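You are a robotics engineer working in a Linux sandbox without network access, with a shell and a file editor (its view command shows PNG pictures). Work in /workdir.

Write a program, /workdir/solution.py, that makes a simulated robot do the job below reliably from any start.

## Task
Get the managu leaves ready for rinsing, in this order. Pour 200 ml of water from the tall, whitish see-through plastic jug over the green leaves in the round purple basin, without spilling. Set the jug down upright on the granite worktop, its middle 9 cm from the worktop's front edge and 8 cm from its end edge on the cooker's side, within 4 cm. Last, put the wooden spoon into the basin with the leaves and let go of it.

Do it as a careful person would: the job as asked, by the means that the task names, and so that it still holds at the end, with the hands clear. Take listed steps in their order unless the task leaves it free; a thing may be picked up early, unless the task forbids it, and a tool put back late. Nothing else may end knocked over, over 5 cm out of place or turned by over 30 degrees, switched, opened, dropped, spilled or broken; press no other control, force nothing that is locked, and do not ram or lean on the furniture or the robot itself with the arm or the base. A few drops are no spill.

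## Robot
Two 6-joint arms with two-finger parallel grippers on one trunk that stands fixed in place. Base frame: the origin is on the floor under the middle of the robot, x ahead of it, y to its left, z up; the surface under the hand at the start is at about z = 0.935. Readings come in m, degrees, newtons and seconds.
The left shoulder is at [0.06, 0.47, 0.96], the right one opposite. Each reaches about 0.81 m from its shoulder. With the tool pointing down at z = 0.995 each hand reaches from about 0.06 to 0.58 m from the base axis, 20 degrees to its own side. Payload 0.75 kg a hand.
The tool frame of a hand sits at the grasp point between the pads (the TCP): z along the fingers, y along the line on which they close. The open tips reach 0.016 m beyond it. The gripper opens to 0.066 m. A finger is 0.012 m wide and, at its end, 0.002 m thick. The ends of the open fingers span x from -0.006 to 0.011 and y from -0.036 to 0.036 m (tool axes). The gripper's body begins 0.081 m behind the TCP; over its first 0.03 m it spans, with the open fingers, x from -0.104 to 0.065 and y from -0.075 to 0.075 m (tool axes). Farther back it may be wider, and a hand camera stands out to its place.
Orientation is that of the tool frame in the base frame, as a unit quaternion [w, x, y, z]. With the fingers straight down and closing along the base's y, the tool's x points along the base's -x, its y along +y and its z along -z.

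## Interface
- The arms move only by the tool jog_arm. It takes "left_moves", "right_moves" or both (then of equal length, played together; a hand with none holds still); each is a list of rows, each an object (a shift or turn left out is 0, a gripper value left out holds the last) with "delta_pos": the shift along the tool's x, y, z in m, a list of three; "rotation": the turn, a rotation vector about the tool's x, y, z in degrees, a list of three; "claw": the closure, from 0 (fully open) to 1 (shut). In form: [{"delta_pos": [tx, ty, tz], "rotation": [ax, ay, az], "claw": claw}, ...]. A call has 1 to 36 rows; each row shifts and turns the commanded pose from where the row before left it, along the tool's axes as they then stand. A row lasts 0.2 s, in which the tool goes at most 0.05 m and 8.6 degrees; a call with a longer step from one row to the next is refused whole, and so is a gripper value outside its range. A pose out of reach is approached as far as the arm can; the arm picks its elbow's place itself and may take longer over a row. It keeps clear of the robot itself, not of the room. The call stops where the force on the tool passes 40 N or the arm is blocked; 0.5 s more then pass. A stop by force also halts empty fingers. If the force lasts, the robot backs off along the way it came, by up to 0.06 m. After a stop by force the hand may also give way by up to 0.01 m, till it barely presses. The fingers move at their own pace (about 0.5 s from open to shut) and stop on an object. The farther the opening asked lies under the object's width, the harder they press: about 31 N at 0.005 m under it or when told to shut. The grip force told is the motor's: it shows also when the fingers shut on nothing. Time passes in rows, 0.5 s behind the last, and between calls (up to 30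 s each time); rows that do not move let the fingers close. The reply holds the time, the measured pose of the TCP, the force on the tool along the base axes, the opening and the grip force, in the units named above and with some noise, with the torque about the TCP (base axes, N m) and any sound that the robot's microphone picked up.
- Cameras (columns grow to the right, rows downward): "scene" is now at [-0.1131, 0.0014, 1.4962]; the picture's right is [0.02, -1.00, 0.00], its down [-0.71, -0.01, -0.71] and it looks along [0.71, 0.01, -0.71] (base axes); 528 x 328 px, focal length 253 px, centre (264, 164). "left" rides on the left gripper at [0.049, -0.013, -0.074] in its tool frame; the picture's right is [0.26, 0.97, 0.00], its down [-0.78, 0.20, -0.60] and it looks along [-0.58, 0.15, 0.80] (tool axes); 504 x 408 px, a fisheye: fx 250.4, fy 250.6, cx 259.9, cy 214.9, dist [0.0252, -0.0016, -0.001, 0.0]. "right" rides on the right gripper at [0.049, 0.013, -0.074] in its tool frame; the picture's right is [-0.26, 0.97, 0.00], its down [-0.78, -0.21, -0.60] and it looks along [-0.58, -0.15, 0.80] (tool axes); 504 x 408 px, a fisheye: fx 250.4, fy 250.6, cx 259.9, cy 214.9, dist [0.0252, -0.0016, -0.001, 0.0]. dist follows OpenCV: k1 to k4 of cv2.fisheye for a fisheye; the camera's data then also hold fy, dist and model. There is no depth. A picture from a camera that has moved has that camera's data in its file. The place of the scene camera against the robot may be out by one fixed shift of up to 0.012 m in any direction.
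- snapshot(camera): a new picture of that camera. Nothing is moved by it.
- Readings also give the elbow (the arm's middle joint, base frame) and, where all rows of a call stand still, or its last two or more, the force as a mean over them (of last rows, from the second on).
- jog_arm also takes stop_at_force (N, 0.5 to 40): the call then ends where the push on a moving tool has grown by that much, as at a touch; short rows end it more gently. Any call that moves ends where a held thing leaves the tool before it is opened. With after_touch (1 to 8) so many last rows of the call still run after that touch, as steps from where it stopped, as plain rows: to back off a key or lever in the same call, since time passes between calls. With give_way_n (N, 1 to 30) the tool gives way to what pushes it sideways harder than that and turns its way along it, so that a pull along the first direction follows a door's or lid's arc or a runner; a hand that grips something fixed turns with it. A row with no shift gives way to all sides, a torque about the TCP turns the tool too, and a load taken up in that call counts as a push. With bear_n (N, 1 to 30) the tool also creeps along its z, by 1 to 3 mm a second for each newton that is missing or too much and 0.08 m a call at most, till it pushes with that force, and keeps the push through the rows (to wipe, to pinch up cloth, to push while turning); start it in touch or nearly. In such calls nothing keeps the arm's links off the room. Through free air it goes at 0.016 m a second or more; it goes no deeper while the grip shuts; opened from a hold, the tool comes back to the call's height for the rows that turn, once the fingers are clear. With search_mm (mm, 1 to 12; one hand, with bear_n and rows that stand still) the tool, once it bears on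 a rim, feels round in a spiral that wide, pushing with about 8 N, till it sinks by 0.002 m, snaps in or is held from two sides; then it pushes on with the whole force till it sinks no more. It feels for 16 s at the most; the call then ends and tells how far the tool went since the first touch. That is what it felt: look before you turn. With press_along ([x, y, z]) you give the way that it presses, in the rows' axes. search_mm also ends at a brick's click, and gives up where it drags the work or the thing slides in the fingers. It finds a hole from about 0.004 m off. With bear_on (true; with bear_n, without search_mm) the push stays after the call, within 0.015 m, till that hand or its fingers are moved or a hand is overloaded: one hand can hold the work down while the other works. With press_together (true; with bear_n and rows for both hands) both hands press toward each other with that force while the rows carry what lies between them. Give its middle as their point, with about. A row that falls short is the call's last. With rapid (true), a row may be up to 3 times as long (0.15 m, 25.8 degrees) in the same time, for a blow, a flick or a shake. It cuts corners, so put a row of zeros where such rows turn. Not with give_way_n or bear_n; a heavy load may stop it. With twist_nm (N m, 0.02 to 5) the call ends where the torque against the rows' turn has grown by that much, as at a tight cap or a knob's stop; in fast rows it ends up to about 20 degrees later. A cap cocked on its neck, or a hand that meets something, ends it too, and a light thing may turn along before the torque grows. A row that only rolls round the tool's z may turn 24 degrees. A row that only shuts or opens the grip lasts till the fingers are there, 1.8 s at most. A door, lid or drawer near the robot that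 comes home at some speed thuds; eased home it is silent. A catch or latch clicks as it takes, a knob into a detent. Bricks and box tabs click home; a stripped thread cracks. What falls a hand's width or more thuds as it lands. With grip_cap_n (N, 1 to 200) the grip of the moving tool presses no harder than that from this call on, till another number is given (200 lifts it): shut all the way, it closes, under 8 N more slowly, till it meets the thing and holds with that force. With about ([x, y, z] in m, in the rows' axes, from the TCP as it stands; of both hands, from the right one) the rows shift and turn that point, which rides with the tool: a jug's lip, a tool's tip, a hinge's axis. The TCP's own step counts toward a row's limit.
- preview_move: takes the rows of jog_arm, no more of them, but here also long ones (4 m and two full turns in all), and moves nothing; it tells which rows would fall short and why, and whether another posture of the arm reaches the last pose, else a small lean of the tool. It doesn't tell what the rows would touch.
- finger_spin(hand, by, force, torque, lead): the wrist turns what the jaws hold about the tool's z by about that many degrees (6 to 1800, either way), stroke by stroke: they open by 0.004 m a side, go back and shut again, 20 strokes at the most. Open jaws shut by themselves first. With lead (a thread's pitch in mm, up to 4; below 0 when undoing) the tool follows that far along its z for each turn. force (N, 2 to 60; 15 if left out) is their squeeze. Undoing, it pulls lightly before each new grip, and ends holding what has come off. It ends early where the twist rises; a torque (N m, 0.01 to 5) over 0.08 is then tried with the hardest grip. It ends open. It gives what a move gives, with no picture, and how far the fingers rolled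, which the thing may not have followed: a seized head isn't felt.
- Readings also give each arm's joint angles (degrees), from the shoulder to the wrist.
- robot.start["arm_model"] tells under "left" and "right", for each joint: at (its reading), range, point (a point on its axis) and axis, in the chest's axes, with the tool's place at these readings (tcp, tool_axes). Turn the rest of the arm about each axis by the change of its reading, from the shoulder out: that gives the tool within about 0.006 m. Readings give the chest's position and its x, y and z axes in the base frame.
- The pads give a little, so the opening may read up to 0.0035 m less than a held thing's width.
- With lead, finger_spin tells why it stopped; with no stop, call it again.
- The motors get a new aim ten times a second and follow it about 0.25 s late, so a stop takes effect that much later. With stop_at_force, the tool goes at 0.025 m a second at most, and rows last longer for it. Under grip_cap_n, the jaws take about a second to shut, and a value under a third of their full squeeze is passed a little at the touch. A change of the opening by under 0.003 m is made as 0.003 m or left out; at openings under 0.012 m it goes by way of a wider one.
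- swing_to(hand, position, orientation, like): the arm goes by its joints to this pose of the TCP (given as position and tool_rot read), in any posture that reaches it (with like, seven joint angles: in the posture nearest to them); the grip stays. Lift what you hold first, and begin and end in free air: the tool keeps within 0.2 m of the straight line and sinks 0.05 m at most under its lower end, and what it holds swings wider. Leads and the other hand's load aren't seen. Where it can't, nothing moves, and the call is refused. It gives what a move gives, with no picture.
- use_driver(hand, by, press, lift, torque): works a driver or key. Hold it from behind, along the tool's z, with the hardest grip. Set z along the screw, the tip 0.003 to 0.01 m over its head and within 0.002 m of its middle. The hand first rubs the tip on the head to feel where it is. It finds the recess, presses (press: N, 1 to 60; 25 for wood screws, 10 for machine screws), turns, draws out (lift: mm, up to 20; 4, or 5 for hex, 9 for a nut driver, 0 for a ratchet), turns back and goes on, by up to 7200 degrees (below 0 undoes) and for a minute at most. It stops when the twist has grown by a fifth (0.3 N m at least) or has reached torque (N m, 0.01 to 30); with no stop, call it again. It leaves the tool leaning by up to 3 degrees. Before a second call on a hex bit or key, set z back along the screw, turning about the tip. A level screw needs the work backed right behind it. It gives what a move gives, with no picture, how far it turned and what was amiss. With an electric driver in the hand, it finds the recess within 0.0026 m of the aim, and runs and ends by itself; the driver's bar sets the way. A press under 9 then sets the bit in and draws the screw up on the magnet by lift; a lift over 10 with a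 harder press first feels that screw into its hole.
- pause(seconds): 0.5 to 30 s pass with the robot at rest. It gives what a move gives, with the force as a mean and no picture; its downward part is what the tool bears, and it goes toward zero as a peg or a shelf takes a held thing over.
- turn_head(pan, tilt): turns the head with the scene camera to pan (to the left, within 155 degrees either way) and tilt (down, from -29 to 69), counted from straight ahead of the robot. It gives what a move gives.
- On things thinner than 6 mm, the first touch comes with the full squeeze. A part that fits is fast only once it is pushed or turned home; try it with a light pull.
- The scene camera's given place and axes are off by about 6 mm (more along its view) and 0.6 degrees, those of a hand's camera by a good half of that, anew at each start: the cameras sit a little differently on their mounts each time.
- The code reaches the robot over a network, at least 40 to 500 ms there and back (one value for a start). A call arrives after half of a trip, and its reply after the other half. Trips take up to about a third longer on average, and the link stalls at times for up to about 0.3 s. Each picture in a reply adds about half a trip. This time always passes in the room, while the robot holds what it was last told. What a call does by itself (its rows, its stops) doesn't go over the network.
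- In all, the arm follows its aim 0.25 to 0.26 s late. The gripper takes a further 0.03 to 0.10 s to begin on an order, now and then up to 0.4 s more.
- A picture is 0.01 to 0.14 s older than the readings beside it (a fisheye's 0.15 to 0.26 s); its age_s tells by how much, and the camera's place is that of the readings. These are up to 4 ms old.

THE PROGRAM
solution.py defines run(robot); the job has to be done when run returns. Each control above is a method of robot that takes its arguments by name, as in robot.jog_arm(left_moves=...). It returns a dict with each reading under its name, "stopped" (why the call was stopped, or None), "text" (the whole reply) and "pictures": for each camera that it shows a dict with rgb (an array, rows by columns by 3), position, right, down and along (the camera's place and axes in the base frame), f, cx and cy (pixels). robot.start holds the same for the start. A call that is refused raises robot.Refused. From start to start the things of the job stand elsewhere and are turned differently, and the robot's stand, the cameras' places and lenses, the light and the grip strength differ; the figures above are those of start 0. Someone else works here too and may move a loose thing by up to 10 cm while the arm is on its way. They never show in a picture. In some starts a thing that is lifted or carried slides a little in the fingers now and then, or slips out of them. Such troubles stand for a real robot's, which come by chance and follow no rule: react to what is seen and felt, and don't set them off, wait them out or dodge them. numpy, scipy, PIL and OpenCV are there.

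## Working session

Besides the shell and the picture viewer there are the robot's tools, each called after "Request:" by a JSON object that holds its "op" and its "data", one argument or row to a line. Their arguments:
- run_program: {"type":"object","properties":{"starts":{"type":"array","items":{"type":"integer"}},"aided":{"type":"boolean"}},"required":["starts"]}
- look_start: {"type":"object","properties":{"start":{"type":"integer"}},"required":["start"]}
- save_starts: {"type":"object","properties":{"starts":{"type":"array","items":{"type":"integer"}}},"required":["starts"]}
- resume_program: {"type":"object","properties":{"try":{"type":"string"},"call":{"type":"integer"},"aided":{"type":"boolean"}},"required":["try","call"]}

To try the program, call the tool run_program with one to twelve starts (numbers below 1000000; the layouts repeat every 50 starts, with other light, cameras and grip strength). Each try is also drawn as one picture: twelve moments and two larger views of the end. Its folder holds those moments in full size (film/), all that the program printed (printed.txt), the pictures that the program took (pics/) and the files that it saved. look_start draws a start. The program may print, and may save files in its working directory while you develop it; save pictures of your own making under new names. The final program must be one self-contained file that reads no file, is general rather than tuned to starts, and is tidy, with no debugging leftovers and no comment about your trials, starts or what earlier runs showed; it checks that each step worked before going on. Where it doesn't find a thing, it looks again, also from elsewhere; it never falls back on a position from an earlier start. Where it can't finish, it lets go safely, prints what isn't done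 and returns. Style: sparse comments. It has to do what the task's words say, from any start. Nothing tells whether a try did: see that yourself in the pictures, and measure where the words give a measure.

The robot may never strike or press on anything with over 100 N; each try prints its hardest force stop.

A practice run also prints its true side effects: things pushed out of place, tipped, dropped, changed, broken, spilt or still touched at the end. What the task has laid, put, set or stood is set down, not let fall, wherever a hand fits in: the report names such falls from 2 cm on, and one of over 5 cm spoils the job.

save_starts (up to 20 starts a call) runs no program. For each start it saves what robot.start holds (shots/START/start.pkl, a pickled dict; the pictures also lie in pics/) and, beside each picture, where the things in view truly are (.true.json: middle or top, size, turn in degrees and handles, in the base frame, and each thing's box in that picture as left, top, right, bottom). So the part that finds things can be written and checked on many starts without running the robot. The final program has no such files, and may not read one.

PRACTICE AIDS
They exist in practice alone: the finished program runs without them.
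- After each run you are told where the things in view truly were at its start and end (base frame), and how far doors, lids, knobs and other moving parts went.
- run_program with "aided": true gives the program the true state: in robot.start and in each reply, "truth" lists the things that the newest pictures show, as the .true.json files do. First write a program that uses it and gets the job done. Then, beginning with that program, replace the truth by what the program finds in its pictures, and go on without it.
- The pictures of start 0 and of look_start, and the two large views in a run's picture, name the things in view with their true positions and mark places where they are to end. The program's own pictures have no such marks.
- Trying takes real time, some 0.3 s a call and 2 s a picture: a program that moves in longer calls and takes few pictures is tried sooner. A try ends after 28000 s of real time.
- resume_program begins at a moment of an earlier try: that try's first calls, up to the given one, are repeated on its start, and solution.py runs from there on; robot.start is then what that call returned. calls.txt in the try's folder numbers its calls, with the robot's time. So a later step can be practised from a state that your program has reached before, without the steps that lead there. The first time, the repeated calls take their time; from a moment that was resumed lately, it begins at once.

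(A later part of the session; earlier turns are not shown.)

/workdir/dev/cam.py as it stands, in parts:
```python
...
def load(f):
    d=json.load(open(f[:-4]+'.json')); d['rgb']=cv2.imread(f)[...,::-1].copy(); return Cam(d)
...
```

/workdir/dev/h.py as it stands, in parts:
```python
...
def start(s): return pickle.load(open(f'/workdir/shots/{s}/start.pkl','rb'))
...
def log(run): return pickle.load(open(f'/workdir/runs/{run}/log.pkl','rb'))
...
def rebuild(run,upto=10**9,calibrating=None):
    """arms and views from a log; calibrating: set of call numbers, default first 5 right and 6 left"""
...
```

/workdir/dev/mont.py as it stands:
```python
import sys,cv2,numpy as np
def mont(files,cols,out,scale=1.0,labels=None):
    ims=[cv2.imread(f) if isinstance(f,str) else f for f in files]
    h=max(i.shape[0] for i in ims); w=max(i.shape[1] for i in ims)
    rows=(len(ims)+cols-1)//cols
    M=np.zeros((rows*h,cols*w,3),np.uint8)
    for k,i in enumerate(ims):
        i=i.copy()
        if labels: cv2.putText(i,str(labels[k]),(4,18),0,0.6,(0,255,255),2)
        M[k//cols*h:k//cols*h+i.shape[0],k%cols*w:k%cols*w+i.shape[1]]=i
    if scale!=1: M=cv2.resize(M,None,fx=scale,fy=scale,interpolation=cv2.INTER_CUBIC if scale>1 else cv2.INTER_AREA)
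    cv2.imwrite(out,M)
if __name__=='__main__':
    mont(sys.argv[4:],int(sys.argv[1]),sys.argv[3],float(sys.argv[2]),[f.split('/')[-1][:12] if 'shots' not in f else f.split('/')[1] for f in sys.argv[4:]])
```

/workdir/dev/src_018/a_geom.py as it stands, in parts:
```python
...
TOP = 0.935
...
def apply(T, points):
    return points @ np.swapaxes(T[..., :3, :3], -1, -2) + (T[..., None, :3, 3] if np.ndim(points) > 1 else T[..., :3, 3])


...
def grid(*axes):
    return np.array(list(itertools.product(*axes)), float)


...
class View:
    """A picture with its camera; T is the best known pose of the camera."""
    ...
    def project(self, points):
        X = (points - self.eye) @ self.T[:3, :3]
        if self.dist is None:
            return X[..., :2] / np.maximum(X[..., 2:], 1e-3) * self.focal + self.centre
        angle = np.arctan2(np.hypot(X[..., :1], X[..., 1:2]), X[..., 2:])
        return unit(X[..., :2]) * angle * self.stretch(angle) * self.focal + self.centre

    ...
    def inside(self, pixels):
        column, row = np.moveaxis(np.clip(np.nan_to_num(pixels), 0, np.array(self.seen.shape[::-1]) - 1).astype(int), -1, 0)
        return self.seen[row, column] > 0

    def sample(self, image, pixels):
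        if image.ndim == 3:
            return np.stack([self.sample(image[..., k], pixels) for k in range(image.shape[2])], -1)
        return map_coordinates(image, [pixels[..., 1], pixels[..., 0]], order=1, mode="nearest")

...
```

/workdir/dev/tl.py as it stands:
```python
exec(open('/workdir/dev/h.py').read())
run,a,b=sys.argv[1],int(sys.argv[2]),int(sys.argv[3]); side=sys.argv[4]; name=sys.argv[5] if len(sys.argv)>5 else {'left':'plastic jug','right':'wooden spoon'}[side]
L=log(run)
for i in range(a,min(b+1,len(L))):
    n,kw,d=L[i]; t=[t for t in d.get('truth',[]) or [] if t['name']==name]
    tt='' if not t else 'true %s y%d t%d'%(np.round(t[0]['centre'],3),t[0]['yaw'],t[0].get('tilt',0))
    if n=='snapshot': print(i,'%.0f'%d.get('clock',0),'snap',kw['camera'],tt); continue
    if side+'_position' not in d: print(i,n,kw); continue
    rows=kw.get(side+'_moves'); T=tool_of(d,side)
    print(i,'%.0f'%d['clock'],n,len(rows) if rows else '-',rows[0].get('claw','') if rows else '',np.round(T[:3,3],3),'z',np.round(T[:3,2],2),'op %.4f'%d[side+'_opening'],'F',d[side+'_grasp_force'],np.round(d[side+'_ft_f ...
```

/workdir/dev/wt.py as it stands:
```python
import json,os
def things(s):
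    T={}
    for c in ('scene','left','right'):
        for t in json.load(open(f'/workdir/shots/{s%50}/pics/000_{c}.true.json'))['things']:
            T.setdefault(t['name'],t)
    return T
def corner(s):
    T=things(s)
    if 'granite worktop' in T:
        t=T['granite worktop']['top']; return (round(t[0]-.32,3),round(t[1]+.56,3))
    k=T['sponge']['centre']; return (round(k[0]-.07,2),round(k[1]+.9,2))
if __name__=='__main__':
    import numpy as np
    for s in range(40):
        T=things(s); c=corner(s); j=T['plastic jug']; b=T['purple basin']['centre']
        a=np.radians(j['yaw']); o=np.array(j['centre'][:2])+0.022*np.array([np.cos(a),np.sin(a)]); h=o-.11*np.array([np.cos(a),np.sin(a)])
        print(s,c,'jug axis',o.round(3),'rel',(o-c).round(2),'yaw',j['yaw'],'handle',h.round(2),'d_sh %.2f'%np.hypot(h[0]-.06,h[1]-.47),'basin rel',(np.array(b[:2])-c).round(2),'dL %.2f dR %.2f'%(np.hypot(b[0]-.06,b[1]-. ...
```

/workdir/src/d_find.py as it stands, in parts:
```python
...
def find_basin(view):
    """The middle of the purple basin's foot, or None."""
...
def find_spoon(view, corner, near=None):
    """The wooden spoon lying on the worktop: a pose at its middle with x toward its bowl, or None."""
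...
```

Request:
{"op": "run_program", "data": {
  "starts": [2,16,30,35,20],
  "aided": true
}}

```text
start 2: the program ran to its end; ended at 272 s after 102 calls; force stops 0; side effects: wooden spoon was let fall 2 cm into its place; picture: runs/019_start2/film.png
truly, at the start (base frame, m): plastic jug middle [0.389, 0.277, 1.041], turned -11.0 degrees; purple basin middle [0.424, -0.047, 0.993], turned -82.0 degrees; wooden spoon middle [0.45, -0.25, 0.943], turned 180.0 degrees; sponge middle [0.36, -0.52, 0.951]; enamel mug middle [0.4, -0.4, 0.975], turned -140.0 degrees; cereal bowl middle [0.41, -0.66, 0.969], turned -180.0 degrees; enamel mug middle [0.53, -0.38, 0.975], turned -60.0 degrees; kettle switch middle [0.583, -0.647, 0.973], turned to 0.0 degrees (shut 0.0, open 14.0); kettle lid middle [0.681, -0.595, 1.15], turned to -0.0 degrees (shut 0.0, open 82.0); kettle middle [0.68, -0.623, 1.049], turned -90.0 degrees
truly, at the end (base frame, m): plastic jug middle [0.389, 0.277, 1.041], turned -11.0 degrees; purple basin middle [0.424, -0.047, 0.993], turned -82.0 degrees; wooden spoon middle [0.388, -0.052, 1.024], turned 0.0 degrees; sponge middle [0.36, -0.52, 0.951]; enamel mug middle [0.4, -0.4, 0.975], turned -140.0 degrees; cereal bowl middle [0.41, -0.66, 0.969], turned -180.0 degrees; enamel mug middle [0.53, -0.38, 0.975], turned -60.0 degrees; kettle switch middle [0.583, -0.647, 0.973], turned to 0.0 degrees (shut 0.0, open 14.0); kettle lid middle [0.681, -0.595, 1.15], turned to -0.0 degrees (shut 0.0, open 82.0); kettle middle [0.68, -0.623, 1.049], turned -90.0 degrees
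truly, parts that move: kettle switch turns from 0 (shut) to 14 (open) degrees: 0 at the start, 0 to 0 on the way, 0 at the end; kettle lid turns from 0 (shut) to 82 (open) degrees: -0 at the start, -0 to -0 on the way, -0 at the end; top counter drawer slides from 0 (shut) to 400 (open) mm: 0 at the start, 0 to 0 on the way, 0 at the end
[24 55] find_jug (0.4102 0.2716 0.9367 y-9.5 t0.2) need0 true(0.405 0.274 0.935 y-11 t0) water 372
[28 70] look_round corner [0.296 0.386] L [-4. -0.  1.] R [-1.  2. -0.  2.]
[32 84] wood_in_basin 0.0 cm2
[43 109] plan_spoon (a-0.09 l0 r0 f1) (0.4760 -0.2820 0.9410 y0.0 t0.0)
[56 150] take_spoon op 0.0114
[65 182] lay_spoon b0 roll 0
[68 183] wood_in_basin 0.0 cm2
[79 211] plan_spoon (a-0.11 l40 r0 f0) None
[90 245] take_spoon op 0.0114
[99 269] lay_spoon b0 roll 0
[102 270] wood_in_basin 23.5 cm2
Done: about 0 ml poured, the jug at its place, the spoon in the basin.
[102 270] end cpu 43.323

start 16: the program ran to its end; ended at 273 s after 129 calls; force stops 0; side effects: none; picture: runs/019_start16/film.png
truly, at the start (base frame, m): plastic jug middle [0.513, 0.275, 1.041], turned -120.0 degrees; purple basin middle [0.435, -0.025, 0.993], turned 172.0 degrees; wooden spoon middle [0.508, -0.212, 0.943], turned 180.0 degrees; sponge middle [0.36, -0.52, 0.951]; enamel mug middle [0.4, -0.4, 0.975], turned -140.0 degrees; cereal bowl middle [0.41, -0.66, 0.969], turned -180.0 degrees; enamel mug middle [0.53, -0.38, 0.975], turned -60.0 degrees; kettle switch middle [0.583, -0.647, 0.973], turned to 0.0 degrees (shut 0.0, open 14.0); kettle lid middle [0.681, -0.595, 1.15], turned to -0.0 degrees (shut 0.0, open 82.0); kettle middle [0.68, -0.623, 1.049], turned -90.0 degrees
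truly, at the end (base frame, m): plastic jug middle [0.513, 0.275, 1.041], turned -120.0 degrees; purple basin middle [0.435, -0.025, 0.993], turned 172.0 degrees; wooden spoon middle [0.447, -0.079, 1.027], turned 111.0 degrees; sponge middle [0.36, -0.52, 0.951]; enamel mug middle [0.4, -0.4, 0.975], turned -140.0 degrees; cereal bowl middle [0.41, -0.66, 0.969], turned -180.0 degrees; enamel mug middle [0.53, -0.38, 0.975], turned -60.0 degrees; kettle lid middle [0.681, -0.595, 1.15], turned to -0.0 degrees (shut 0.0, open 82.0); kettle middle [0.68, -0.623, 1.049], turned -90.0 degrees
truly, parts that move: kettle switch turns from 0 (shut) to 14 (open) degrees: 0 at the start, 0 to 0 on the way, 0 at the end; kettle lid turns from 0 (shut) to 82 (open) degrees: -0 at the start, -0 to -0 on the way, -0 at the end; top counter drawer slides from 0 (shut) to 400 (open) mm: 0 at the start, 0 to 0 on the way, 0 at the end
[24 46] find_jug (0.5060 0.2603 0.9368 y-119.8 t0.0) need0 true(0.505 0.261 0.935 y-120 t0) water 346
[27 52] look_round corner [0.296 0.388] L [-2.  2.  1.] R [ 0. -1. -1.  1.]
[31 62] wood_in_basin 0.0 cm2
[42 85] plan_spoon (a-0.05 l0 r-14 f0) None
[54 114] take_spoon op 0.0110
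[56 118] STOPPED stopped in row 12 (right hand): the held thing left the tool; the commanded pose is now the measured one
Setback: the right hand was stopped: stopped in row 12 (right hand): the held thing left the tool; the commanded pose is now the measured one.
[62 129] wood_in_basin 0.0 cm2
[73 152] plan_spoon (a-0.09 l-10 r0 f1) (0.3960 -0.2620 0.9410 y180.0 t0.0)
[84 183] take_spoon op 0.0110
[91 197] lay_spoon b180 roll 0
[94 198] wood_in_basin 0.0 cm2
[105 223] plan_spoon (a-0.01 l20 r0 f0) None
[116 249] take_spoon op 0.0101
[126 272] lay_spoon b108 roll -15
[129 273] wood_in_basin 53.9 cm2
Done: about 0 ml poured, the jug at its place, the spoon in the basin.
[129 273] end cpu 56.559

start 30: the program ran to its end; ended at 365 s after 164 calls; force stops 0; side effects: none; picture: runs/019_start30/film.png
truly, at the start (base frame, m): plastic jug middle [0.5, 0.255, 1.041], turned -81.0 degrees; purple basin middle [0.509, -0.1, 0.993], turned -86.0 degrees; wooden spoon middle [0.536, -0.308, 0.943], turned -176.0 degrees; enamel mug middle [0.45, -0.45, 0.975], turned -140.0 degrees; sponge middle [0.41, -0.57, 0.951]; enamel mug middle [0.58, -0.43, 0.975], turned -60.0 degrees; cereal bowl middle [0.46, -0.71, 0.969], turned -180.0 degrees; kettle switch middle [0.633, -0.697, 0.973], turned to 0.0 degrees (shut 0.0, open 14.0)
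truly, at the end (base frame, m): plastic jug middle [0.5, 0.255, 1.041], turned -81.0 degrees; purple basin middle [0.509, -0.1, 0.993], turned -86.0 degrees; wooden spoon middle [0.531, -0.137, 1.023], turned 136.0 degrees; enamel mug middle [0.45, -0.45, 0.975], turned -140.0 degrees; sponge middle [0.41, -0.57, 0.951]; enamel mug middle [0.58, -0.43, 0.975], turned -60.0 degrees; cereal bowl middle [0.46, -0.71, 0.969], turned -180.0 degrees; kettle switch middle [0.633, -0.697, 0.973], turned to 0.0 degrees (shut 0.0, open 14.0)
truly, parts that move: kettle switch turns from 0 (shut) to 14 (open) degrees: 0 at the start, 0 to 0 on the way, 0 at the end; top counter drawer slides from 0 (shut) to 400 (open) mm: 0 at the start, 0 to 0 on the way, 0 at the end; kettle lid turns from 0 (shut) to 82 (open) degrees: -0 at the start, -0 to -0 on the way, -0 at the end
[24 48] find_jug (0.5001 0.2389 0.9390 y-81.6 t0.2) need0 true(0.503 0.239 0.935 y-81 t0) water 379
[27 54] look_round corner [0.342 0.338] L [ 1. -1.  1.] R [ 1. -1. -3. -0.]
[31 66] wood_in_basin 0.0 cm2
[42 88] plan_spoon None None
Setback: the spoon is out of reach.
[45 100] wood_in_basin 0.0 cm2
[56 125] plan_spoon (a0.03 l-50 r0 f0) (0.4420 -0.3380 0.9410 y180.0 t0.0)
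[68 161] take_spoon op 0.0092
[70 164] STOPPED stopped in row 8 (right hand): the held thing left the tool; the commanded pose is now the measured one
Setback: the right hand was stopped: stopped in row 8 (right hand): the held thing left the tool; the commanded pose is now the measured one.
[76 176] wood_in_basin 0.0 cm2
[91 206] plan_spoon (a0.03 l-40 r-11 f1) (0.4420 -0.3420 0.9410 y180.0 t0.0)
[103 235] take_spoon op 0.0098
[111 253] lay_spoon b180 roll 0
[114 254] wood_in_basin 0.0 cm2
Setback: the spoon is not where it was.
[128 285] wood_in_basin 0.0 cm2
[140 313] plan_spoon (a0.03 l0 r0 f0) None
[152 341] take_spoon op 0.0098
[161 364] lay_spoon b132 roll -15
[164 364] wood_in_basin 30.2 cm2
Done: about 0 ml poured, the jug at its place, the spoon in the basin.
[164 364] end cpu 89.055

start 35: the program ran to its end; ended at 212 s after 100 calls; force stops 0; side effects: none; picture: runs/019_start35/film.png
truly, at the start (base frame, m): plastic jug middle [0.451, 0.379, 1.041], turned -171.0 degrees; purple basin middle [0.474, 0.097, 0.993], turned -180.0 degrees; granite worktop top [0.61, -0.13, 0.935], turned -180.0 degrees; wooden spoon middle [0.441, -0.146, 0.943], turned 155.0 degrees; sponge middle [0.36, -0.47, 0.951]; enamel mug middle [0.4, -0.35, 0.975], turned -140.0 degrees; cereal bowl middle [0.41, -0.61, 0.969], turned -180.0 degrees; enamel mug middle [0.53, -0.33, 0.975], turned -60.0 degrees; kettle switch middle [0.583, -0.597, 0.973], turned to 0.0 degrees (shut 0.0, open 14.0); kettle lid middle [0.681, -0.545, 1.15], turned to -0.0 degrees (shut 0.0, open 82.0); kettle middle [0.68, -0.573, 1.049], turned -90.0 degrees; kettle base middle [0.68, -0.542, 0.946], turned -90.0 degrees
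truly, at the end (base frame, m): plastic jug middle [0.451, 0.379, 1.041], turned -171.0 degrees; purple basin middle [0.474, 0.097, 0.993], turned -180.0 degrees; granite worktop top [0.61, -0.13, 0.935], turned -180.0 degrees; wooden spoon middle [0.441, 0.056, 1.028], turned 49.0 degrees; sponge middle [0.36, -0.47, 0.951]; enamel mug middle [0.4, -0.35, 0.975], turned -140.0 degrees; cereal bowl middle [0.41, -0.61, 0.969], turned -180.0 degrees; enamel mug middle [0.53, -0.33, 0.975], turned -60.0 degrees; kettle switch middle [0.583, -0.597, 0.973], turned to 0.0 degrees (shut 0.0, open 14.0); kettle lid middle [0.681, -0.545, 1.15], turned to -0.0 degrees (shut 0.0, open 82.0); kettle middle [0.68, -0.573, 1.049], turned -90.0 degrees; kettle base middle [0.68, -0.542, 0.946], turned -90.0 degrees
truly, parts that move: kettle switch turns from 0 (shut) to 14 (open) degrees: 0 at the start, 0 to 0 on the way, 0 at the end; kettle lid turns from 0 (shut) to 82 (open) degrees: -0 at the start, -0 to -0 on the way, -0 at the end; top counter drawer slides from 0 (shut) to 400 (open) mm: 0 at the start, 0 to 0 on the way, 0 at the end
[24 46] find_jug (0.4361 0.3765 0.9373 y-170.9 t0.3) need0 true(0.435 0.376 0.935 y-171 t0) water 321
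[27 51] look_round corner [0.296 0.44 ] L [-2.  1. -1.] R [ 0. -2.  1.  2.]
[31 63] wood_in_basin 0.0 cm2
[42 86] plan_spoon (a-0.01 l10 r0 f1) (0.3560 -0.2060 0.9410 y15.0 t0.0)
[53 113] take_spoon op 0.0105
[62 142] lay_spoon b15 roll 0
[65 142] wood_in_basin 0.0 cm2
[76 164] plan_spoon (a-0.03 l50 r0 f0) None
[87 189] take_spoon op 0.0105
[97 211] lay_spoon b48 roll 0
[100 212] wood_in_basin 37.8 cm2
Done: about 0 ml poured, the jug at its place, the spoon in the basin.
[100 212] end cpu 35.788

start 20: the program ran to its end; ended at 412 s after 165 calls; force stops 0; side effects: none; picture: runs/019_start20/film.png
truly, at the start (base frame, m): plastic jug middle [0.549, 0.243, 1.041], turned 168.0 degrees; purple basin middle [0.552, -0.02, 0.993], turned -170.0 degrees; granite worktop top [0.76, -0.23, 0.935], turned -180.0 degrees; wooden spoon middle [0.602, -0.276, 0.943], turned -175.0 degrees; sponge middle [0.51, -0.57, 0.951]; enamel mug middle [0.55, -0.45, 0.975], turned -140.0 degrees; cereal bowl middle [0.56, -0.71, 0.969], turned -180.0 degrees; enamel mug middle [0.68, -0.43, 0.975], turned -60.0 degrees
truly, at the end (base frame, m): plastic jug middle [0.549, 0.243, 1.041], turned 168.0 degrees; purple basin middle [0.552, -0.02, 0.993], turned -170.0 degrees; granite worktop top [0.76, -0.23, 0.935], turned -180.0 degrees; wooden spoon middle [0.507, -0.282, 0.943], turned -31.0 degrees; enamel mug middle [0.55, -0.45, 0.975], turned -140.0 degrees; enamel mug middle [0.68, -0.43, 0.975], turned -60.0 degrees; sponge middle [0.51, -0.57, 0.951]; small plastic cup middle [0.796, -0.16, 0.986], turned 180.0 degrees; cutlery caddy middle [0.86, -0.168, 1.007], turned -180.0 degrees
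truly, parts that move: kettle switch turns from 0 (shut) to 14 (open) degrees: 0 at the start, 0 to 0 on the way, 0 at the end; top counter drawer slides from 0 (shut) to 400 (open) mm: 0 at the start, 0 to 0 on the way, 0 at the end; kettle lid turns from 0 (shut) to 82 (open) degrees: -0 at the start, -0 to -0 on the way, -0 at the end
[28 63] find_jug (0.5287 0.2484 0.9388 y167.8 t0.3) need0 true(0.533 0.246 0.935 y168 t0) water 286
[31 70] look_round corner [0.438 0.342] L [-0. -2. -3.] R [-0.  1. -0. -1.]
[35 81] wood_in_basin 0.0 cm2
[46 108] plan_spoon (a0.03 l-10 r0 f1) (0.4980 -0.2740 0.9410 y-30.0 t0.0)
[55 138] STOPPED stopped in row 6 (right hand): the held thing left the tool; the commanded pose is now the measured one
Setback: the right hand was stopped: stopped in row 6 (right hand): the held thing left the tool; the commanded pose is now the measured one.
[61 147] wood_in_basin 0.0 cm2
[72 175] plan_spoon (a0.01 l-10 r0 f1) (0.4980 -0.2760 0.9410 y-30.0 t0.0)
[83 208] take_spoon op 0.0112
[85 210] STOPPED stopped in row 1 (right hand): the held thing left the tool; the commanded pose is now the measured one
Setback: the right hand was stopped: stopped in row 1 (right hand): the held thing left the tool; the commanded pose is now the measured one.
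[91 219] wood_in_basin 0.0 cm2
[102 245] plan_spoon (a0.03 l-10 r0 f1) (0.4980 -0.2760 0.9410 y-30.0 t0.0)
[114 277] take_spoon op 0.0099
[123 305] lay_spoon b-30 roll 0
[126 306] wood_in_basin 0.0 cm2
Setback: the spoon is not where it was.
[140 346] wood_in_basin 0.0 cm2
Setback: the spoon is not where it was.
[154 381] wood_in_basin 0.0 cm2
Setback: the spoon is not where it was.
Not done: put the spoon into the basin. About 0 ml were poured.
[165 412] end cpu 100.200
```

```bash
cd /workdir; python3 dev/tl.py 019_start20 47 56 right; python3 dev/tl.py 019_start20 77 86 right;python3 dev/tl.py 019_start20 109 116 right; echo; python3 dev/tl.py 019_start16 49 57 right; echo;  python3 dev/tl.py 019_start30 63 71 right; echo; python3 dev/tl.py 019_start2 86 102 right
```

```text
47 117 jog_arm 3 0.5151515151515151 [ 0.484 -0.261  1.162] z [ 0.36 -0.2  -0.91] op 0.0320 F 0.1 [ 1.  1. -4.]   true [ 0.602 -0.276  0.943] y-175 t0
48 122 jog_arm 18  [ 0.561 -0.281  1.026] z [ 0.2   0.01 -0.98] op 0.0320 F 0.2 [-4.  0.  2.]   true [ 0.602 -0.276  0.943] y-175 t0
49 124 jog_arm 6  [ 0.564 -0.281  1.002] z [ 0.18 -0.   -0.98] op 0.0320 F 0.1 [2. 2. 6.]   true [ 0.602 -0.276  0.943] y-175 t0
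50 0 snap right true [ 0.602 -0.276  0.943] y-175 t0
51 127 jog_arm 6  [ 0.569 -0.28   0.976] z [ 0.18 -0.   -0.98] op 0.0320 F 0.0 [5. 3. 6.]   true [ 0.602 -0.276  0.943] y-175 t0
52 0 snap right true [ 0.602 -0.276  0.943] y-175 t0
53 130 jog_arm 6  [ 0.574 -0.279  0.954] z [ 0.17 -0.01 -0.99] op 0.0320 F 0.0 [-4. -2.  3.]   true [ 0.602 -0.276  0.943] y-175 t0
54 135 jog_arm 17  [ 0.577 -0.279  0.953] z [ 0.18 -0.01 -0.98] op 0.0099 F 33.1 [-12.  -4.   2.]   true [ 0.603 -0.276  0.943] y-175 t4
55 138 jog_arm 7  [ 0.574 -0.28   0.971] z [ 0.16 -0.02 -0.99] op 0.0000 F 24.0 [-9. -4. -4.] stopped in row 6 (right hand): the held thing left the tool;  true [ 0.6   -0.278  0.943] y-175 t13
56 140 jog_arm 3 0.6060606060606061 [ 0.574 -0.28   0.971] z [ 0.16 -0.02 -0.99] op 0.0258 F 0.1 [9. 4. 4.]   true [ 0.6   -0.278  0.943] y-175 t13
77 195 jog_arm 7  [ 0.587 -0.278  0.968] z [ 0.16 -0.01 -0.99] op 0.0320 F 0.0 [-25.  -9.  -4.]   true [ 0.6   -0.278  0.943] y-175 t13
78 196 jog_arm 1  [ 0.592 -0.276  0.974] z [ 0.18 -0.   -0.98] op 0.0320 F 0.1 [-28. -10.  -8.]   true [ 0.6   -0.278  0.943] y-175 t13
79 197 jog_arm 1  [ 0.592 -0.278  0.973] z [ 0.18 -0.01 -0.98] op 0.0320 F 0.0 [13.  5.  7.]   true [ 0.6   -0.278  0.943] y-175 t13
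80 0 snap right true [ 0.6   -0.278  0.943] y-175 t13
81 200 jog_arm 5  [ 0.594 -0.278  0.965] z [ 0.18 -0.   -0.98] op 0.0320 F 0.1 [9. 4. 7.]   true [ 0.6   -0.278  0.943] y-175 t13
82 206 jog_arm 17  [ 0.596 -0.281  0.953] z [ 0.2  -0.   -0.98] op 0.0099 F 33.5 [-18.  -8.  -0.]   true [ 0.601 -0.28   0.943] y-175 t10
83 208 jog_arm 7  [ 0.592 -0.277  0.973] z [ 0.15 -0.01 -0.99] op 0.0112 F 0.1 [-28. -12.  -8.]   true [ 0.598 -0.277  0.949] y-175 t7
84 0 snap scene true [ 0.599 -0.278  0.943] y-175 t13
85 210 jog_arm 24  [ 0.592 -0.277  0.974] z [ 0.15 -0.01 -0.99] op 0.0000 F 22.7 [4. 0. 1.] stopped in row 1 (right hand): the held thing left the tool;  true [ 0.599 -0.278  0.943] y-175 t13
86 212 jog_arm 3 0.6060606060606061 [ 0.592 -0.277  0.974] z [ 0.15 -0.01 -0.99] op 0.0258 F 0.1 [2. 1. 1.]   true [ 0.599 -0.278  0.943] y-175 t13
109 266 jog_arm 6  [ 0.566 -0.281  0.974] z [ 0.17 -0.01 -0.99] op 0.0320 F 0.1 [-22.  -7.  -4.]   true [ 0.599 -0.278  0.943] y-175 t13
110 267 jog_arm 1  [ 0.569 -0.281  0.975] z [ 0.18 -0.   -0.98] op 0.0320 F 0.0 [-10.  -5.   0.]   true [ 0.599 -0.278  0.943] y-175 t13
111 0 snap right true [ 0.599 -0.278  0.943] y-175 t13
112 270 jog_arm 6  [ 0.574 -0.278  0.962] z [ 0.18 -0.   -0.98] op 0.0320 F 0.0 [-2.  0.  5.]   true [ 0.599 -0.278  0.943] y-175 t13
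113 275 jog_arm 17  [ 0.577 -0.28   0.952] z [ 0.19 -0.   -0.98] op 0.0099 F 33.0 [ 6.  2. 14.]   true [ 0.599 -0.278  0.943] y-175 t11
114 277 jog_arm 7  [ 0.57  -0.279  0.968] z [ 0.16 -0.01 -0.99] op 0.0099 F 33.0 [-22. -11.  -8.]   true [ 0.592 -0.277  0.958] y-175 t10
115 0 snap scene true [ 0.592 -0.277  0.958] y-175 t10
116 284 jog_arm 24  [ 0.478 -0.311  1.106] z [ 0.02  0.03 -1.  ] op 0.0099 F 33.3 [-22.  -7. -15.]   true [ 0.484 -0.29   1.094] y-108 t12

49 103 jog_arm 6  [ 0.554 -0.225  0.956] z [-0.03  0.25 -0.97] op 0.0319 F 0.0 [28. 11.  4.]   true [ 0.508 -0.212  0.943] y180 t0
50 105 jog_arm 5  [ 0.551 -0.223  0.973] z [-0.01  0.26 -0.97] op 0.0319 F 0.0 [23.  8.  2.]   true [ 0.508 -0.212  0.943] y180 t0
51 0 snap right true [ 0.508 -0.212  0.943] y180 t0
52 108 jog_arm 5  [ 0.552 -0.218  0.974] z [ 0.01  0.26 -0.97] op 0.0319 F 0.0 [18.  7.  5.]   true [ 0.508 -0.212  0.943] y180 t0
53 112 jog_arm 17  [ 0.552 -0.216  0.954] z [ 0.02  0.27 -0.96] op 0.0110 F 29.1 [6. 1. 5.]   true [ 0.508 -0.211  0.943] y180 t1
54 114 jog_arm 7  [ 0.55  -0.217  0.982] z [-0.01  0.25 -0.97] op 0.0110 F 28.9 [-25. -10.  -8.]   true [ 0.506 -0.212  0.972] y179 t3
55 0 snap scene true [ 0.506 -0.212  0.972] y179 t3
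56 118 jog_arm 30  [ 0.482 -0.258  1.113] z [-0.02  0.25 -0.97] op 0.0000 F 22.4 [5. 1. 8.] stopped in row 12 (right hand): the held thing left the tool  true [ 0.494 -0.23   0.943] y176 t1
57 120 jog_arm 3 0.6060606060606061 [ 0.483 -0.256  1.11 ] z [-0.03  0.25 -0.97] op 0.0261 F 0.0 [-12.  -6.  -7.]   true [ 0.494 -0.232  0.943] y176 t13

63 150 jog_arm 6  [ 0.482 -0.328  0.958] z [ 0.75 -0.01 -0.66] op 0.0319 F 0.0 [-12.  -5.   2.]   true [ 0.536 -0.308  0.943] y-176 t0
64 151 jog_arm 1  [ 0.484 -0.327  0.961] z [ 0.76 -0.01 -0.65] op 0.0319 F 0.0 [-10.  -8.  -1.]   true [ 0.536 -0.308  0.943] y-176 t0
65 0 snap right true [ 0.536 -0.308  0.943] y-176 t0
66 154 jog_arm 6  [ 0.499 -0.324  0.952] z [ 0.76 -0.01 -0.65] op 0.0319 F 0.0 [-12.  -4.   2.]   true [ 0.536 -0.308  0.943] y-176 t0
67 159 jog_arm 17  [ 0.502 -0.324  0.953] z [ 0.76 -0.   -0.65] op 0.0095 F 32.7 [-2. -3.  1.]   true [ 0.536 -0.306  0.943] y-176 t0
68 161 jog_arm 6  [ 0.496 -0.325  0.958] z [ 0.72 -0.02 -0.69] op 0.0092 F 33.5 [  1.  -1. -10.]   true [ 0.531 -0.308  0.949] y-176 t1
69 0 snap scene true [ 0.531 -0.308  0.949] y-176 t1
70 164 jog_arm 12  [ 0.414 -0.35   1.02 ] z [ 0.76 -0.01 -0.65] op 0.0000 F 26.6 [4. 3. 3.] stopped in row 8 (right hand): the held thing left the tool;  true [ 0.474 -0.281  0.94 ] y180 t172
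71 166 jog_arm 3 0.6060606060606061 [ 0.414 -0.35   1.02 ] z [ 0.76 -0.01 -0.65] op 0.0260 F 0.0 [-0. -3. -0.]   true [ 0.474 -0.281  0.94 ] y180 t172

86 233 jog_arm 1  [ 0.348 -0.279  0.971] z [ 0.66 -0.01 -0.75] op 0.0319 F 0.1 [-2.  1.  6.]   true [ 0.48  -0.283  0.943] y0 t0
87 0 snap right true [ 0.48  -0.283  0.943] y0 t0
88 237 jog_arm 6  [ 0.359 -0.281  0.957] z [ 0.66 -0.02 -0.75] op 0.0319 F 0.1 [-6. -5.  2.]   true [ 0.48  -0.283  0.943] y0 t0
89 242 jog_arm 17  [ 0.363 -0.278  0.956] z [ 0.67 -0.01 -0.74] op 0.0114 F 20.4 [-2.  0.  6.]   true [ 0.481 -0.283  0.943] y0 t1
90 245 jog_arm 7  [ 0.358 -0.282  0.967] z [ 0.63 -0.04 -0.77] op 0.0114 F 19.3 [  0.  -0. -11.]   true [ 0.475 -0.287  0.952] y-1 t4
91 0 snap scene true [ 0.475 -0.287  0.952] y-1 t4
92 253 jog_arm 30  [ 0.264 -0.053  1.115] z [ 0.4  -0.01 -0.92] op 0.0114 F 20.1 [ -6. -21. -14.]   true [ 0.372 -0.053  1.067] y0 t17
93 255 jog_arm 5  [ 0.266 -0.052  1.099] z [ 0.38 -0.01 -0.93] op 0.0114 F 20.0 [ 2. 11.  8.]   true [ 0.371 -0.052  1.04 ] y0 t23
94 256 jog_arm 1  [ 0.267 -0.054  1.097] z [ 0.37 -0.02 -0.93] op 0.0114 F 19.7 [ 3. 12. 10.]   true [ 0.371 -0.054  1.037] y0 t24
95 0 snap scene true [ 0.371 -0.054  1.036] y0 t24
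96 260 jog_arm 9  [ 0.268 -0.053  1.075] z [ 0.37 -0.02 -0.93] op 0.0114 F 20.7 [ 4. 20. 13.]   true [ 0.38  -0.054  1.046] y0 t10
97 262 jog_arm 3 0.6060606060606061 [ 0.268 -0.054  1.072] z [ 0.37 -0.02 -0.93] op 0.0262 F 0.0 [ 4. 17.  8.]   true [ 0.388 -0.052  1.024] y0 t21
98 264 jog_arm 8  [ 0.25  -0.057  1.118] z [ 0.37 -0.02 -0.93] op 0.0262 F 0.0 [ -4. -15. -13.]   true [ 0.388 -0.052  1.024] y0 t21
99 269 jog_arm 16  [ 0.305 -0.472  1.156] z [-0.01  0.02 -1.  ] op 0.0262 F 0.0 [12.  0.  9.]   true [ 0.388 -0.052  1.024] y0 t21
100 270 jog_arm 1  [ 0.301 -0.471  1.157] z [-0.01  0.01 -1.  ] op 0.0262 F 0.1 [11. -2.  6.]   true [ 0.388 -0.052  1.024] y0 t21
101 0 snap scene true [ 0.388 -0.052  1.024] y0 t21
102 0 snap scene true [ 0.388 -0.052  1.024] y0 t21
```

```bash
cd /workdir; cat > dev/mk_replay.py <<'E'
import pickle,sys
run,call=sys.argv[1],int(sys.argv[2]); L=pickle.load(open(f'runs/{run}/log.pkl','rb')); rows=L[call][1]['right_moves']
open('solution.py','w').write(f'''
ROWS={rows!r}
def run(robot):
    def show(k,d):
        t=[t for t in d.get('truth',[]) if t['name']=='wooden spoon']
        print(k,round(d['clock'],1),[round(x,3) for x in d['right_position']],d['right_opening'],d['right_grasp_force'],t and (t[0]['centre'],t[0]['yaw'],t[0].get('tilt')),(d.get('stopped') or '')[:50])
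    robot.snapshot(camera='right')
    for k in range(4): show(-1,robot.pause(seconds=1.5))
    for k in range(0,16,2):
        d=robot.jog_arm(right_moves=ROWS[k:k+2]); show(k,d)
        if d['stopped']: break
''')
E
python3 dev/mk_replay.py 019_start16 56; sed -n 50,60p runs/019_start16/calls.txt | cut -c1-150
```

```text
50 105.0 s jog_arm
51 105.2 s snapshot
52 107.5 s jog_arm
53 112.4 s jog_arm
54 114.5 s jog_arm
55 114.6 s snapshot
56 118.0 s jog_arm
57 119.5 s jog_arm
58 121.7 s jog_arm
59 128.0 s jog_arm
60 128.8 s jog_arm
```

Request:
{"op": "resume_program", "data": {
  "try": "019_start16",
  "call": 55,
  "aided": true
}}

```text
start 16: the program ran to its end; ended at 129 s after 10 calls; force stops 0; side effects: wooden spoon was dropped, not set down; wooden spoon was let fall 11 cm into its place; picture: runs/020_start16/film.png
truly, at the start (base frame, m): plastic jug middle [0.513, 0.275, 1.041], turned -120.0 degrees; purple basin middle [0.435, -0.025, 0.993], turned 172.0 degrees; wooden spoon middle [0.508, -0.212, 0.943], turned 180.0 degrees; sponge middle [0.36, -0.52, 0.951]; enamel mug middle [0.4, -0.4, 0.975], turned -140.0 degrees; cereal bowl middle [0.41, -0.66, 0.969], turned -180.0 degrees; enamel mug middle [0.53, -0.38, 0.975], turned -60.0 degrees; kettle switch middle [0.583, -0.647, 0.973], turned to 0.0 degrees (shut 0.0, open 14.0); kettle lid middle [0.681, -0.595, 1.15], turned to -0.0 degrees (shut 0.0, open 82.0); kettle middle [0.68, -0.623, 1.049], turned -90.0 degrees
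truly, at the end (base frame, m): plastic jug middle [0.513, 0.275, 1.041], turned -120.0 degrees; purple basin middle [0.435, -0.025, 0.993], turned 172.0 degrees; granite worktop top [0.61, -0.18, 0.935], turned -180.0 degrees; wooden spoon middle [0.498, -0.237, 0.943], turned 177.0 degrees; enamel mug middle [0.53, -0.38, 0.975], turned -60.0 degrees; enamel mug middle [0.4, -0.4, 0.975], turned -140.0 degrees; small plastic cup middle [0.646, -0.11, 0.986], turned 180.0 degrees; cutlery caddy middle [0.71, -0.118, 1.007], turned -180.0 degrees; sponge middle [0.36, -0.52, 0.951]; top counter drawer middle [0.537, -0.472, 0.765], slid to 0.0 (shut 0.0, open 0.4); kettle base cord middle [0.828, -0.426, 0.953]; oven mitt middle [0.725, 0.057, 0.954]; tea packet middle [0.857, -0.062, 1.01], turned -180.0 degrees; kettle base middle [0.68, -0.592, 0.946], turned -90.0 degrees; kettle middle [0.68, -0.623, 1.049], turned -90.0 degrees; kettle base plug middle [0.913, -0.38, 1.06], turned -90.0 degrees
truly, parts that move: kettle switch turns from 0 (shut) to 14 (open) degrees: 0 at the start, 0 to 0 on the way, 0 at the end; kettle lid turns from 0 (shut) to 82 (open) degrees: -0 at the start, -0 to -0 on the way, -0 at the end; top counter drawer slides from 0 (shut) to 400 (open) mm: 0 at the start, 0 to 0 on the way, 0 at the end
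-1 117.0 [0.551, -0.217, 0.982] 0.011 29.0 ([0.507, -0.212, 0.972], 179.0, 3) 
-1 119.2 [0.551, -0.217, 0.982] 0.011 29.1 ([0.507, -0.212, 0.972], 179.0, 3) 
-1 121.3 [0.551, -0.217, 0.983] 0.011 28.3 ([0.507, -0.212, 0.972], 179.0, 3) 
-1 123.4 [0.551, -0.217, 0.983] 0.011 29.1 ([0.507, -0.212, 0.972], 179.0, 3) 
0 124.5 [0.547, -0.22, 0.981] 0.011 28.6 ([0.503, -0.214, 0.971], 179.0, 4) 
2 125.5 [0.536, -0.229, 1.012] 0.011 29.3 ([0.491, -0.224, 1.002], 179.0, 4) 
4 126.6 [0.52, -0.237, 1.041] 0.011 29.2 ([0.476, -0.232, 1.032], 179.0, 5) 
6 127.6 [0.505, -0.245, 1.076] 0.0128 0.2 ([0.464, -0.236, 1.041], 176.0, 37) 
8 128.8 [0.503, -0.247, 1.079] 0.0 22.2 ([0.498, -0.237, 0.943], 177.0, 0) stopped in row 1 (right hand): the held thing left
```

```bash
cd /workdir; grep -l "left the tool\|missed\|slipped" runs/*/printed.txt; cat > dev/slips.py <<'E'
exec(open('/workdir/dev/h.py').read())
for run in sys.argv[1:]:
    L=log(run); grab=None
    for i,(n,kw,d) in enumerate(L):
        if n!='jog_arm': continue
        for side,name in (('right','wooden spoon'),('left','plastic jug')):
            rows=kw.get(side+'_moves')
            if not rows: continue
            t=[t for t in d.get('truth',[]) or [] if t['name']==name]
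            if rows[-1].get('claw')==1: grab=(i,d['clock'],np.array(d[side+'_position']),d[side+'_opening'],d[side+'_grasp_force'],t and t[0]['centre']); print(run,'grab',side,i,'op %.4f F %.0f'%grab[3:5])
            if d.get('stopped') and 'left the tool' in d['stopped']:
                t=[t for t in L[i+1][2].get('truth',[]) or [] if t['name']==name]
                print('   SLIP',i,'dt %.1f'%(d['clock']-grab[1]),'moved',(np.array(d[side+'_position'])-grab[2]).round(3),'lands',t and ((np.array(t[0]['centre'])-grab[5]).round(3),t[0]['yaw'],t[0]['tilt']))
    del L
E
python3 dev/slips.py 016_start1 016_start2 016_start9 018_start{2,8,12,16,30,35} 019_start{2,16,20,30,35}
```

```text
runs/014_start0/printed.txt
runs/016_start2/printed.txt
runs/018_start2/printed.txt
runs/018_start30/printed.txt
runs/019_start16/printed.txt
runs/019_start20/printed.txt
runs/019_start30/printed.txt
016_start1 grab left 53 op 0.0126 F 33
016_start1 grab left 77 op 0.0125 F 33
016_start1 grab right 166 op 0.0099 F 33
016_start2 grab left 50 op 0.0038 F 20
016_start2 grab left 85 op 0.0125 F 20
016_start2 grab right 180 op 0.0099 F 20
   SLIP 181 dt 2.1 moved [-0.001 -0.001  0.012] lands (array([ 0.   , -0.001,  0.   ]), 180.0, 0)
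016_start2 grab right 208 op 0.0118 F 20
   SLIP 212 dt 12.9 moved [-0.333  0.177  0.23 ] lands (array([-0.103,  0.002,  0.   ]), -38.0, 13)
016_start2 grab right 236 op 0.0118 F 20
   SLIP 240 dt 10.9 moved [0.001 0.098 0.177] lands (array([-0.222,  0.017, -0.935]), -157.0, 13)
016_start2 grab right 277 op 0.0000 F 16
016_start9 grab left 50 op 0.0130 F 28
016_start9 grab right 145 op 0.0097 F 28
018_start2 grab left 49 op 0.0038 F 20
018_start2 grab left 80 op 0.0125 F 20
018_start2 grab left 112 op 0.0122 F 20
018_start2 grab left 141 op 0.0122 F 20
018_start2 grab left 169 op 0.0122 F 20
018_start2 grab right 259 op 0.0000 F 16
018_start2 grab right 285 op 0.0103 F 20
   SLIP 288 dt 6.9 moved [0.046 0.026 0.123] lands (array([0.035, 0.016, 0.   ]), -180.0, 0)
018_start2 grab right 335 op 0.0103 F 20
018_start8 grab left 54 op 0.0045 F 22
018_start8 grab left 90 op 0.0131 F 22
018_start8 grab right 187 op 0.0109 F 22
018_start12 grab left 50 op 0.0125 F 32
018_start12 grab right 152 op 0.0110 F 32
018_start12 grab right 187 op 0.0104 F 32
018_start16 grab left 49 op 0.0130 F 29
018_start16 grab left 109 op 0.0128 F 29
018_start16 grab right 188 op 0.0110 F 29
018_start16 grab right 221 op 0.0104 F 29
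018_start30 grab left 48 op 0.0151 F 33
018_start30 grab right 198 op 0.0095 F 33
   SLIP 199 dt 2.4 moved [ 0.001 -0.002  0.003] lands (array([-0.001,  0.003,  0.   ]), -173.0, 0)
018_start30 grab right 236 op 0.0092 F 33
   SLIP 237 dt 2.5 moved [-0.005  0.006  0.004] lands (array([-0.005,  0.005,  0.   ]), -174.0, 13)
018_start30 grab right 277 op 0.0098 F 33
018_start35 grab left 52 op 0.0130 F 23
018_start35 grab right 156 op 0.0107 F 23
019_start2 grab right 55 op 0.0114 F 20
019_start2 grab right 89 op 0.0114 F 20
019_start16 grab right 53 op 0.0110 F 29
   SLIP 56 dt 5.6 moved [-0.071 -0.041  0.159] lands (array([-0.014, -0.021,  0.   ]), 176.0, 13)
019_start16 grab right 83 op 0.0110 F 30
019_start16 grab right 115 op 0.0101 F 29
019_start20 grab right 54 op 0.0099 F 33
   SLIP 55 dt 2.3 moved [-0.003 -0.001  0.019] lands (array([-0.003, -0.002,  0.   ]), -175.0, 13)
019_start20 grab right 82 op 0.0099 F 34
   SLIP 85 dt 4.3 moved [-0.004  0.003  0.021] lands (array([-0.002,  0.002,  0.   ]), -175.0, 13)
019_start20 grab right 113 op 0.0099 F 33
019_start30 grab right 67 op 0.0095 F 33
   SLIP 70 dt 5.4 moved [-0.088 -0.027  0.068] lands (array([-0.062,  0.025, -0.003]), 180.0, 172)
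019_start30 grab right 102 op 0.0098 F 32
019_start30 grab right 151 op 0.0098 F 33
019_start35 grab right 52 op 0.0105 F 23
019_start35 grab right 86 op 0.0105 F 23
```

```bash
cd /workdir; cat > dev/t2.py <<'E'
exec(open('/workdir/dev/h.py').read())
def st(v,pts):
    px=v.project(pts); ok=v.inside(px)
    if ok.sum()<5: return [np.nan]*3
    l=v.sample(v.log,px[ok]); return [np.median(100*(l[:,0]-l[:,2])),np.median(100*(l[:,0]-l[:,1])),np.median(np.exp(l[:,1]))]
rows=[]
for s in range(40):
    d=start(s); v=View(d['pictures']['scene']); c=np.array([*corner(s),TOP]); sp=find_spoon(v,c); b=find_basin(v)
    if sp is None: print(s,'none'); continue
    rows.append([*st(v,c+grid(np.arange(.02,.3,.01),np.arange(-.7,0,.01),[0])),*st(v,apply(sp,grid(np.arange(.085,.13,.003),[-.005,0,.005],[0]))),*st(v,apply(sp,grid(np.arange(-.13,.04,.003),[0],[0]))),*st(v,b+grid(np.arange(-.02,.06,.005),np.arange(-.05,.05,.005),[.04]))])
r=np.array(rows); print('scene: granite, bowl, handle, leaves (orange, red, G)'); print(np.nanpercentile(r,[0,10,50,90,100],axis=0).round())
out={}
for run in '016_start1 016_start2 016_start9 018_start8 018_start12 018_start16 018_start30 018_start35 019_start20 014_start0 015_start7'.split():
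    L=log(run); s=int(run.split('start')[1]); snaps=[i for i,(n,kw,d) in enumerate(L) if n=='snapshot' and kw['camera']=='right']
    A,V,_=rebuild(run,snaps[4]); c=np.array([*corner(s),TOP]); R=[]
    for v in A['right'].calibration.views:
        sp=find_spoon(v,c)
        if sp is not None: R.append([*st(v,c+grid(np.arange(.02,.3,.01),np.arange(-.7,-.45,.01),[0])),*st(v,apply(sp,grid(np.arange(.085,.13,.003),[-.005,0,.005],[0]))),*st(v,apply(sp,grid(np.arange(-.13,.04,.003),[0],[0])))])
    print(run,len(R),np.nanmin(R,0).round(),np.nanmax(R,0).round()); del L,A,V
E
python3 dev/t2.py 2>&1 | grep -v Warn
```

```text
scene: granite, bowl, handle, leaves (orange, red, G)
[[-26.  -3.  81.  30.  16. 116.  19.  12. 108. -16. -40.  61.]
 [-13.   5.  90.  43.  23. 123.  27.  18. 118.  -3. -30.  66.]
 [ -8.   8.  98.  49.  27. 139.  35.  22. 128.   2. -26.  72.]
 [  0.  12. 109.  57.  31. 161.  45.  26. 142.  11. -23.  79.]
 [  5.  15. 123.  60.  33. 174.  50.  29. 175.  18. -20.  90.]]
016_start1 5 [-10.   6.  99.  34.  17. 130.  40.  22. 136.] [ -8.   7. 123.  44.  24. 204.  44.  23. 151.]
016_start2 5 [ -7.   9. 100.  35.  18. 138.  44.  24. 140.] [ -5.  10. 113.  47.  26. 201.  47.  25. 153.]
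016_start9 5 [ -4.  11.  99.  36.  20. 151.  46.  24. 128.] [ -3.  12. 126.  49.  27. 189.  50.  28. 163.]
018_start8 4 [ -7.   8. 126.  23.  10. 181.  40.  18. 149.] [ -6.   9. 155.  43.  22. 237.  45.  25. 202.]
018_start12 5 [ -8.   8.  99.  38.  19. 130.  41.  23. 111.] [ -7.   9. 110.  46.  26. 167.  46.  25. 140.]
018_start16 5 [ -5.   9. 106.  38.  18. 138.  44.  23. 129.] [ -3.  10. 119.  47.  26. 185.  48.  26. 156.]
018_start30 5 [ -6.   9.  97.  37.  18. 147.  44.  23. 119.] [ -3.  11. 140.  48.  26. 207.  49.  26. 167.]
018_start35 5 [ -1.  12. 110.  41.  21. 143.  47.  27. 128.] [ -0.  12. 135.  53.  29. 203.  52.  28. 156.]
019_start20 5 [ -4.  10. 131.  37.  17. 135.  44.  22. 148.] [ -3.  11. 145.  50.  29. 212.  46.  26. 190.]
014_start0 5 [ -1.  12. 122.  34.  18. 185.  41.  21. 157.] [ -1.  13. 152.  51.  26. 218.  51.  27. 197.]
015_start7 5 [ -6.  13. 110.  37.  22. 153.  45.  26. 136.] [ -3.  14. 123.  47.  29. 194.  49.  30. 173.]
```

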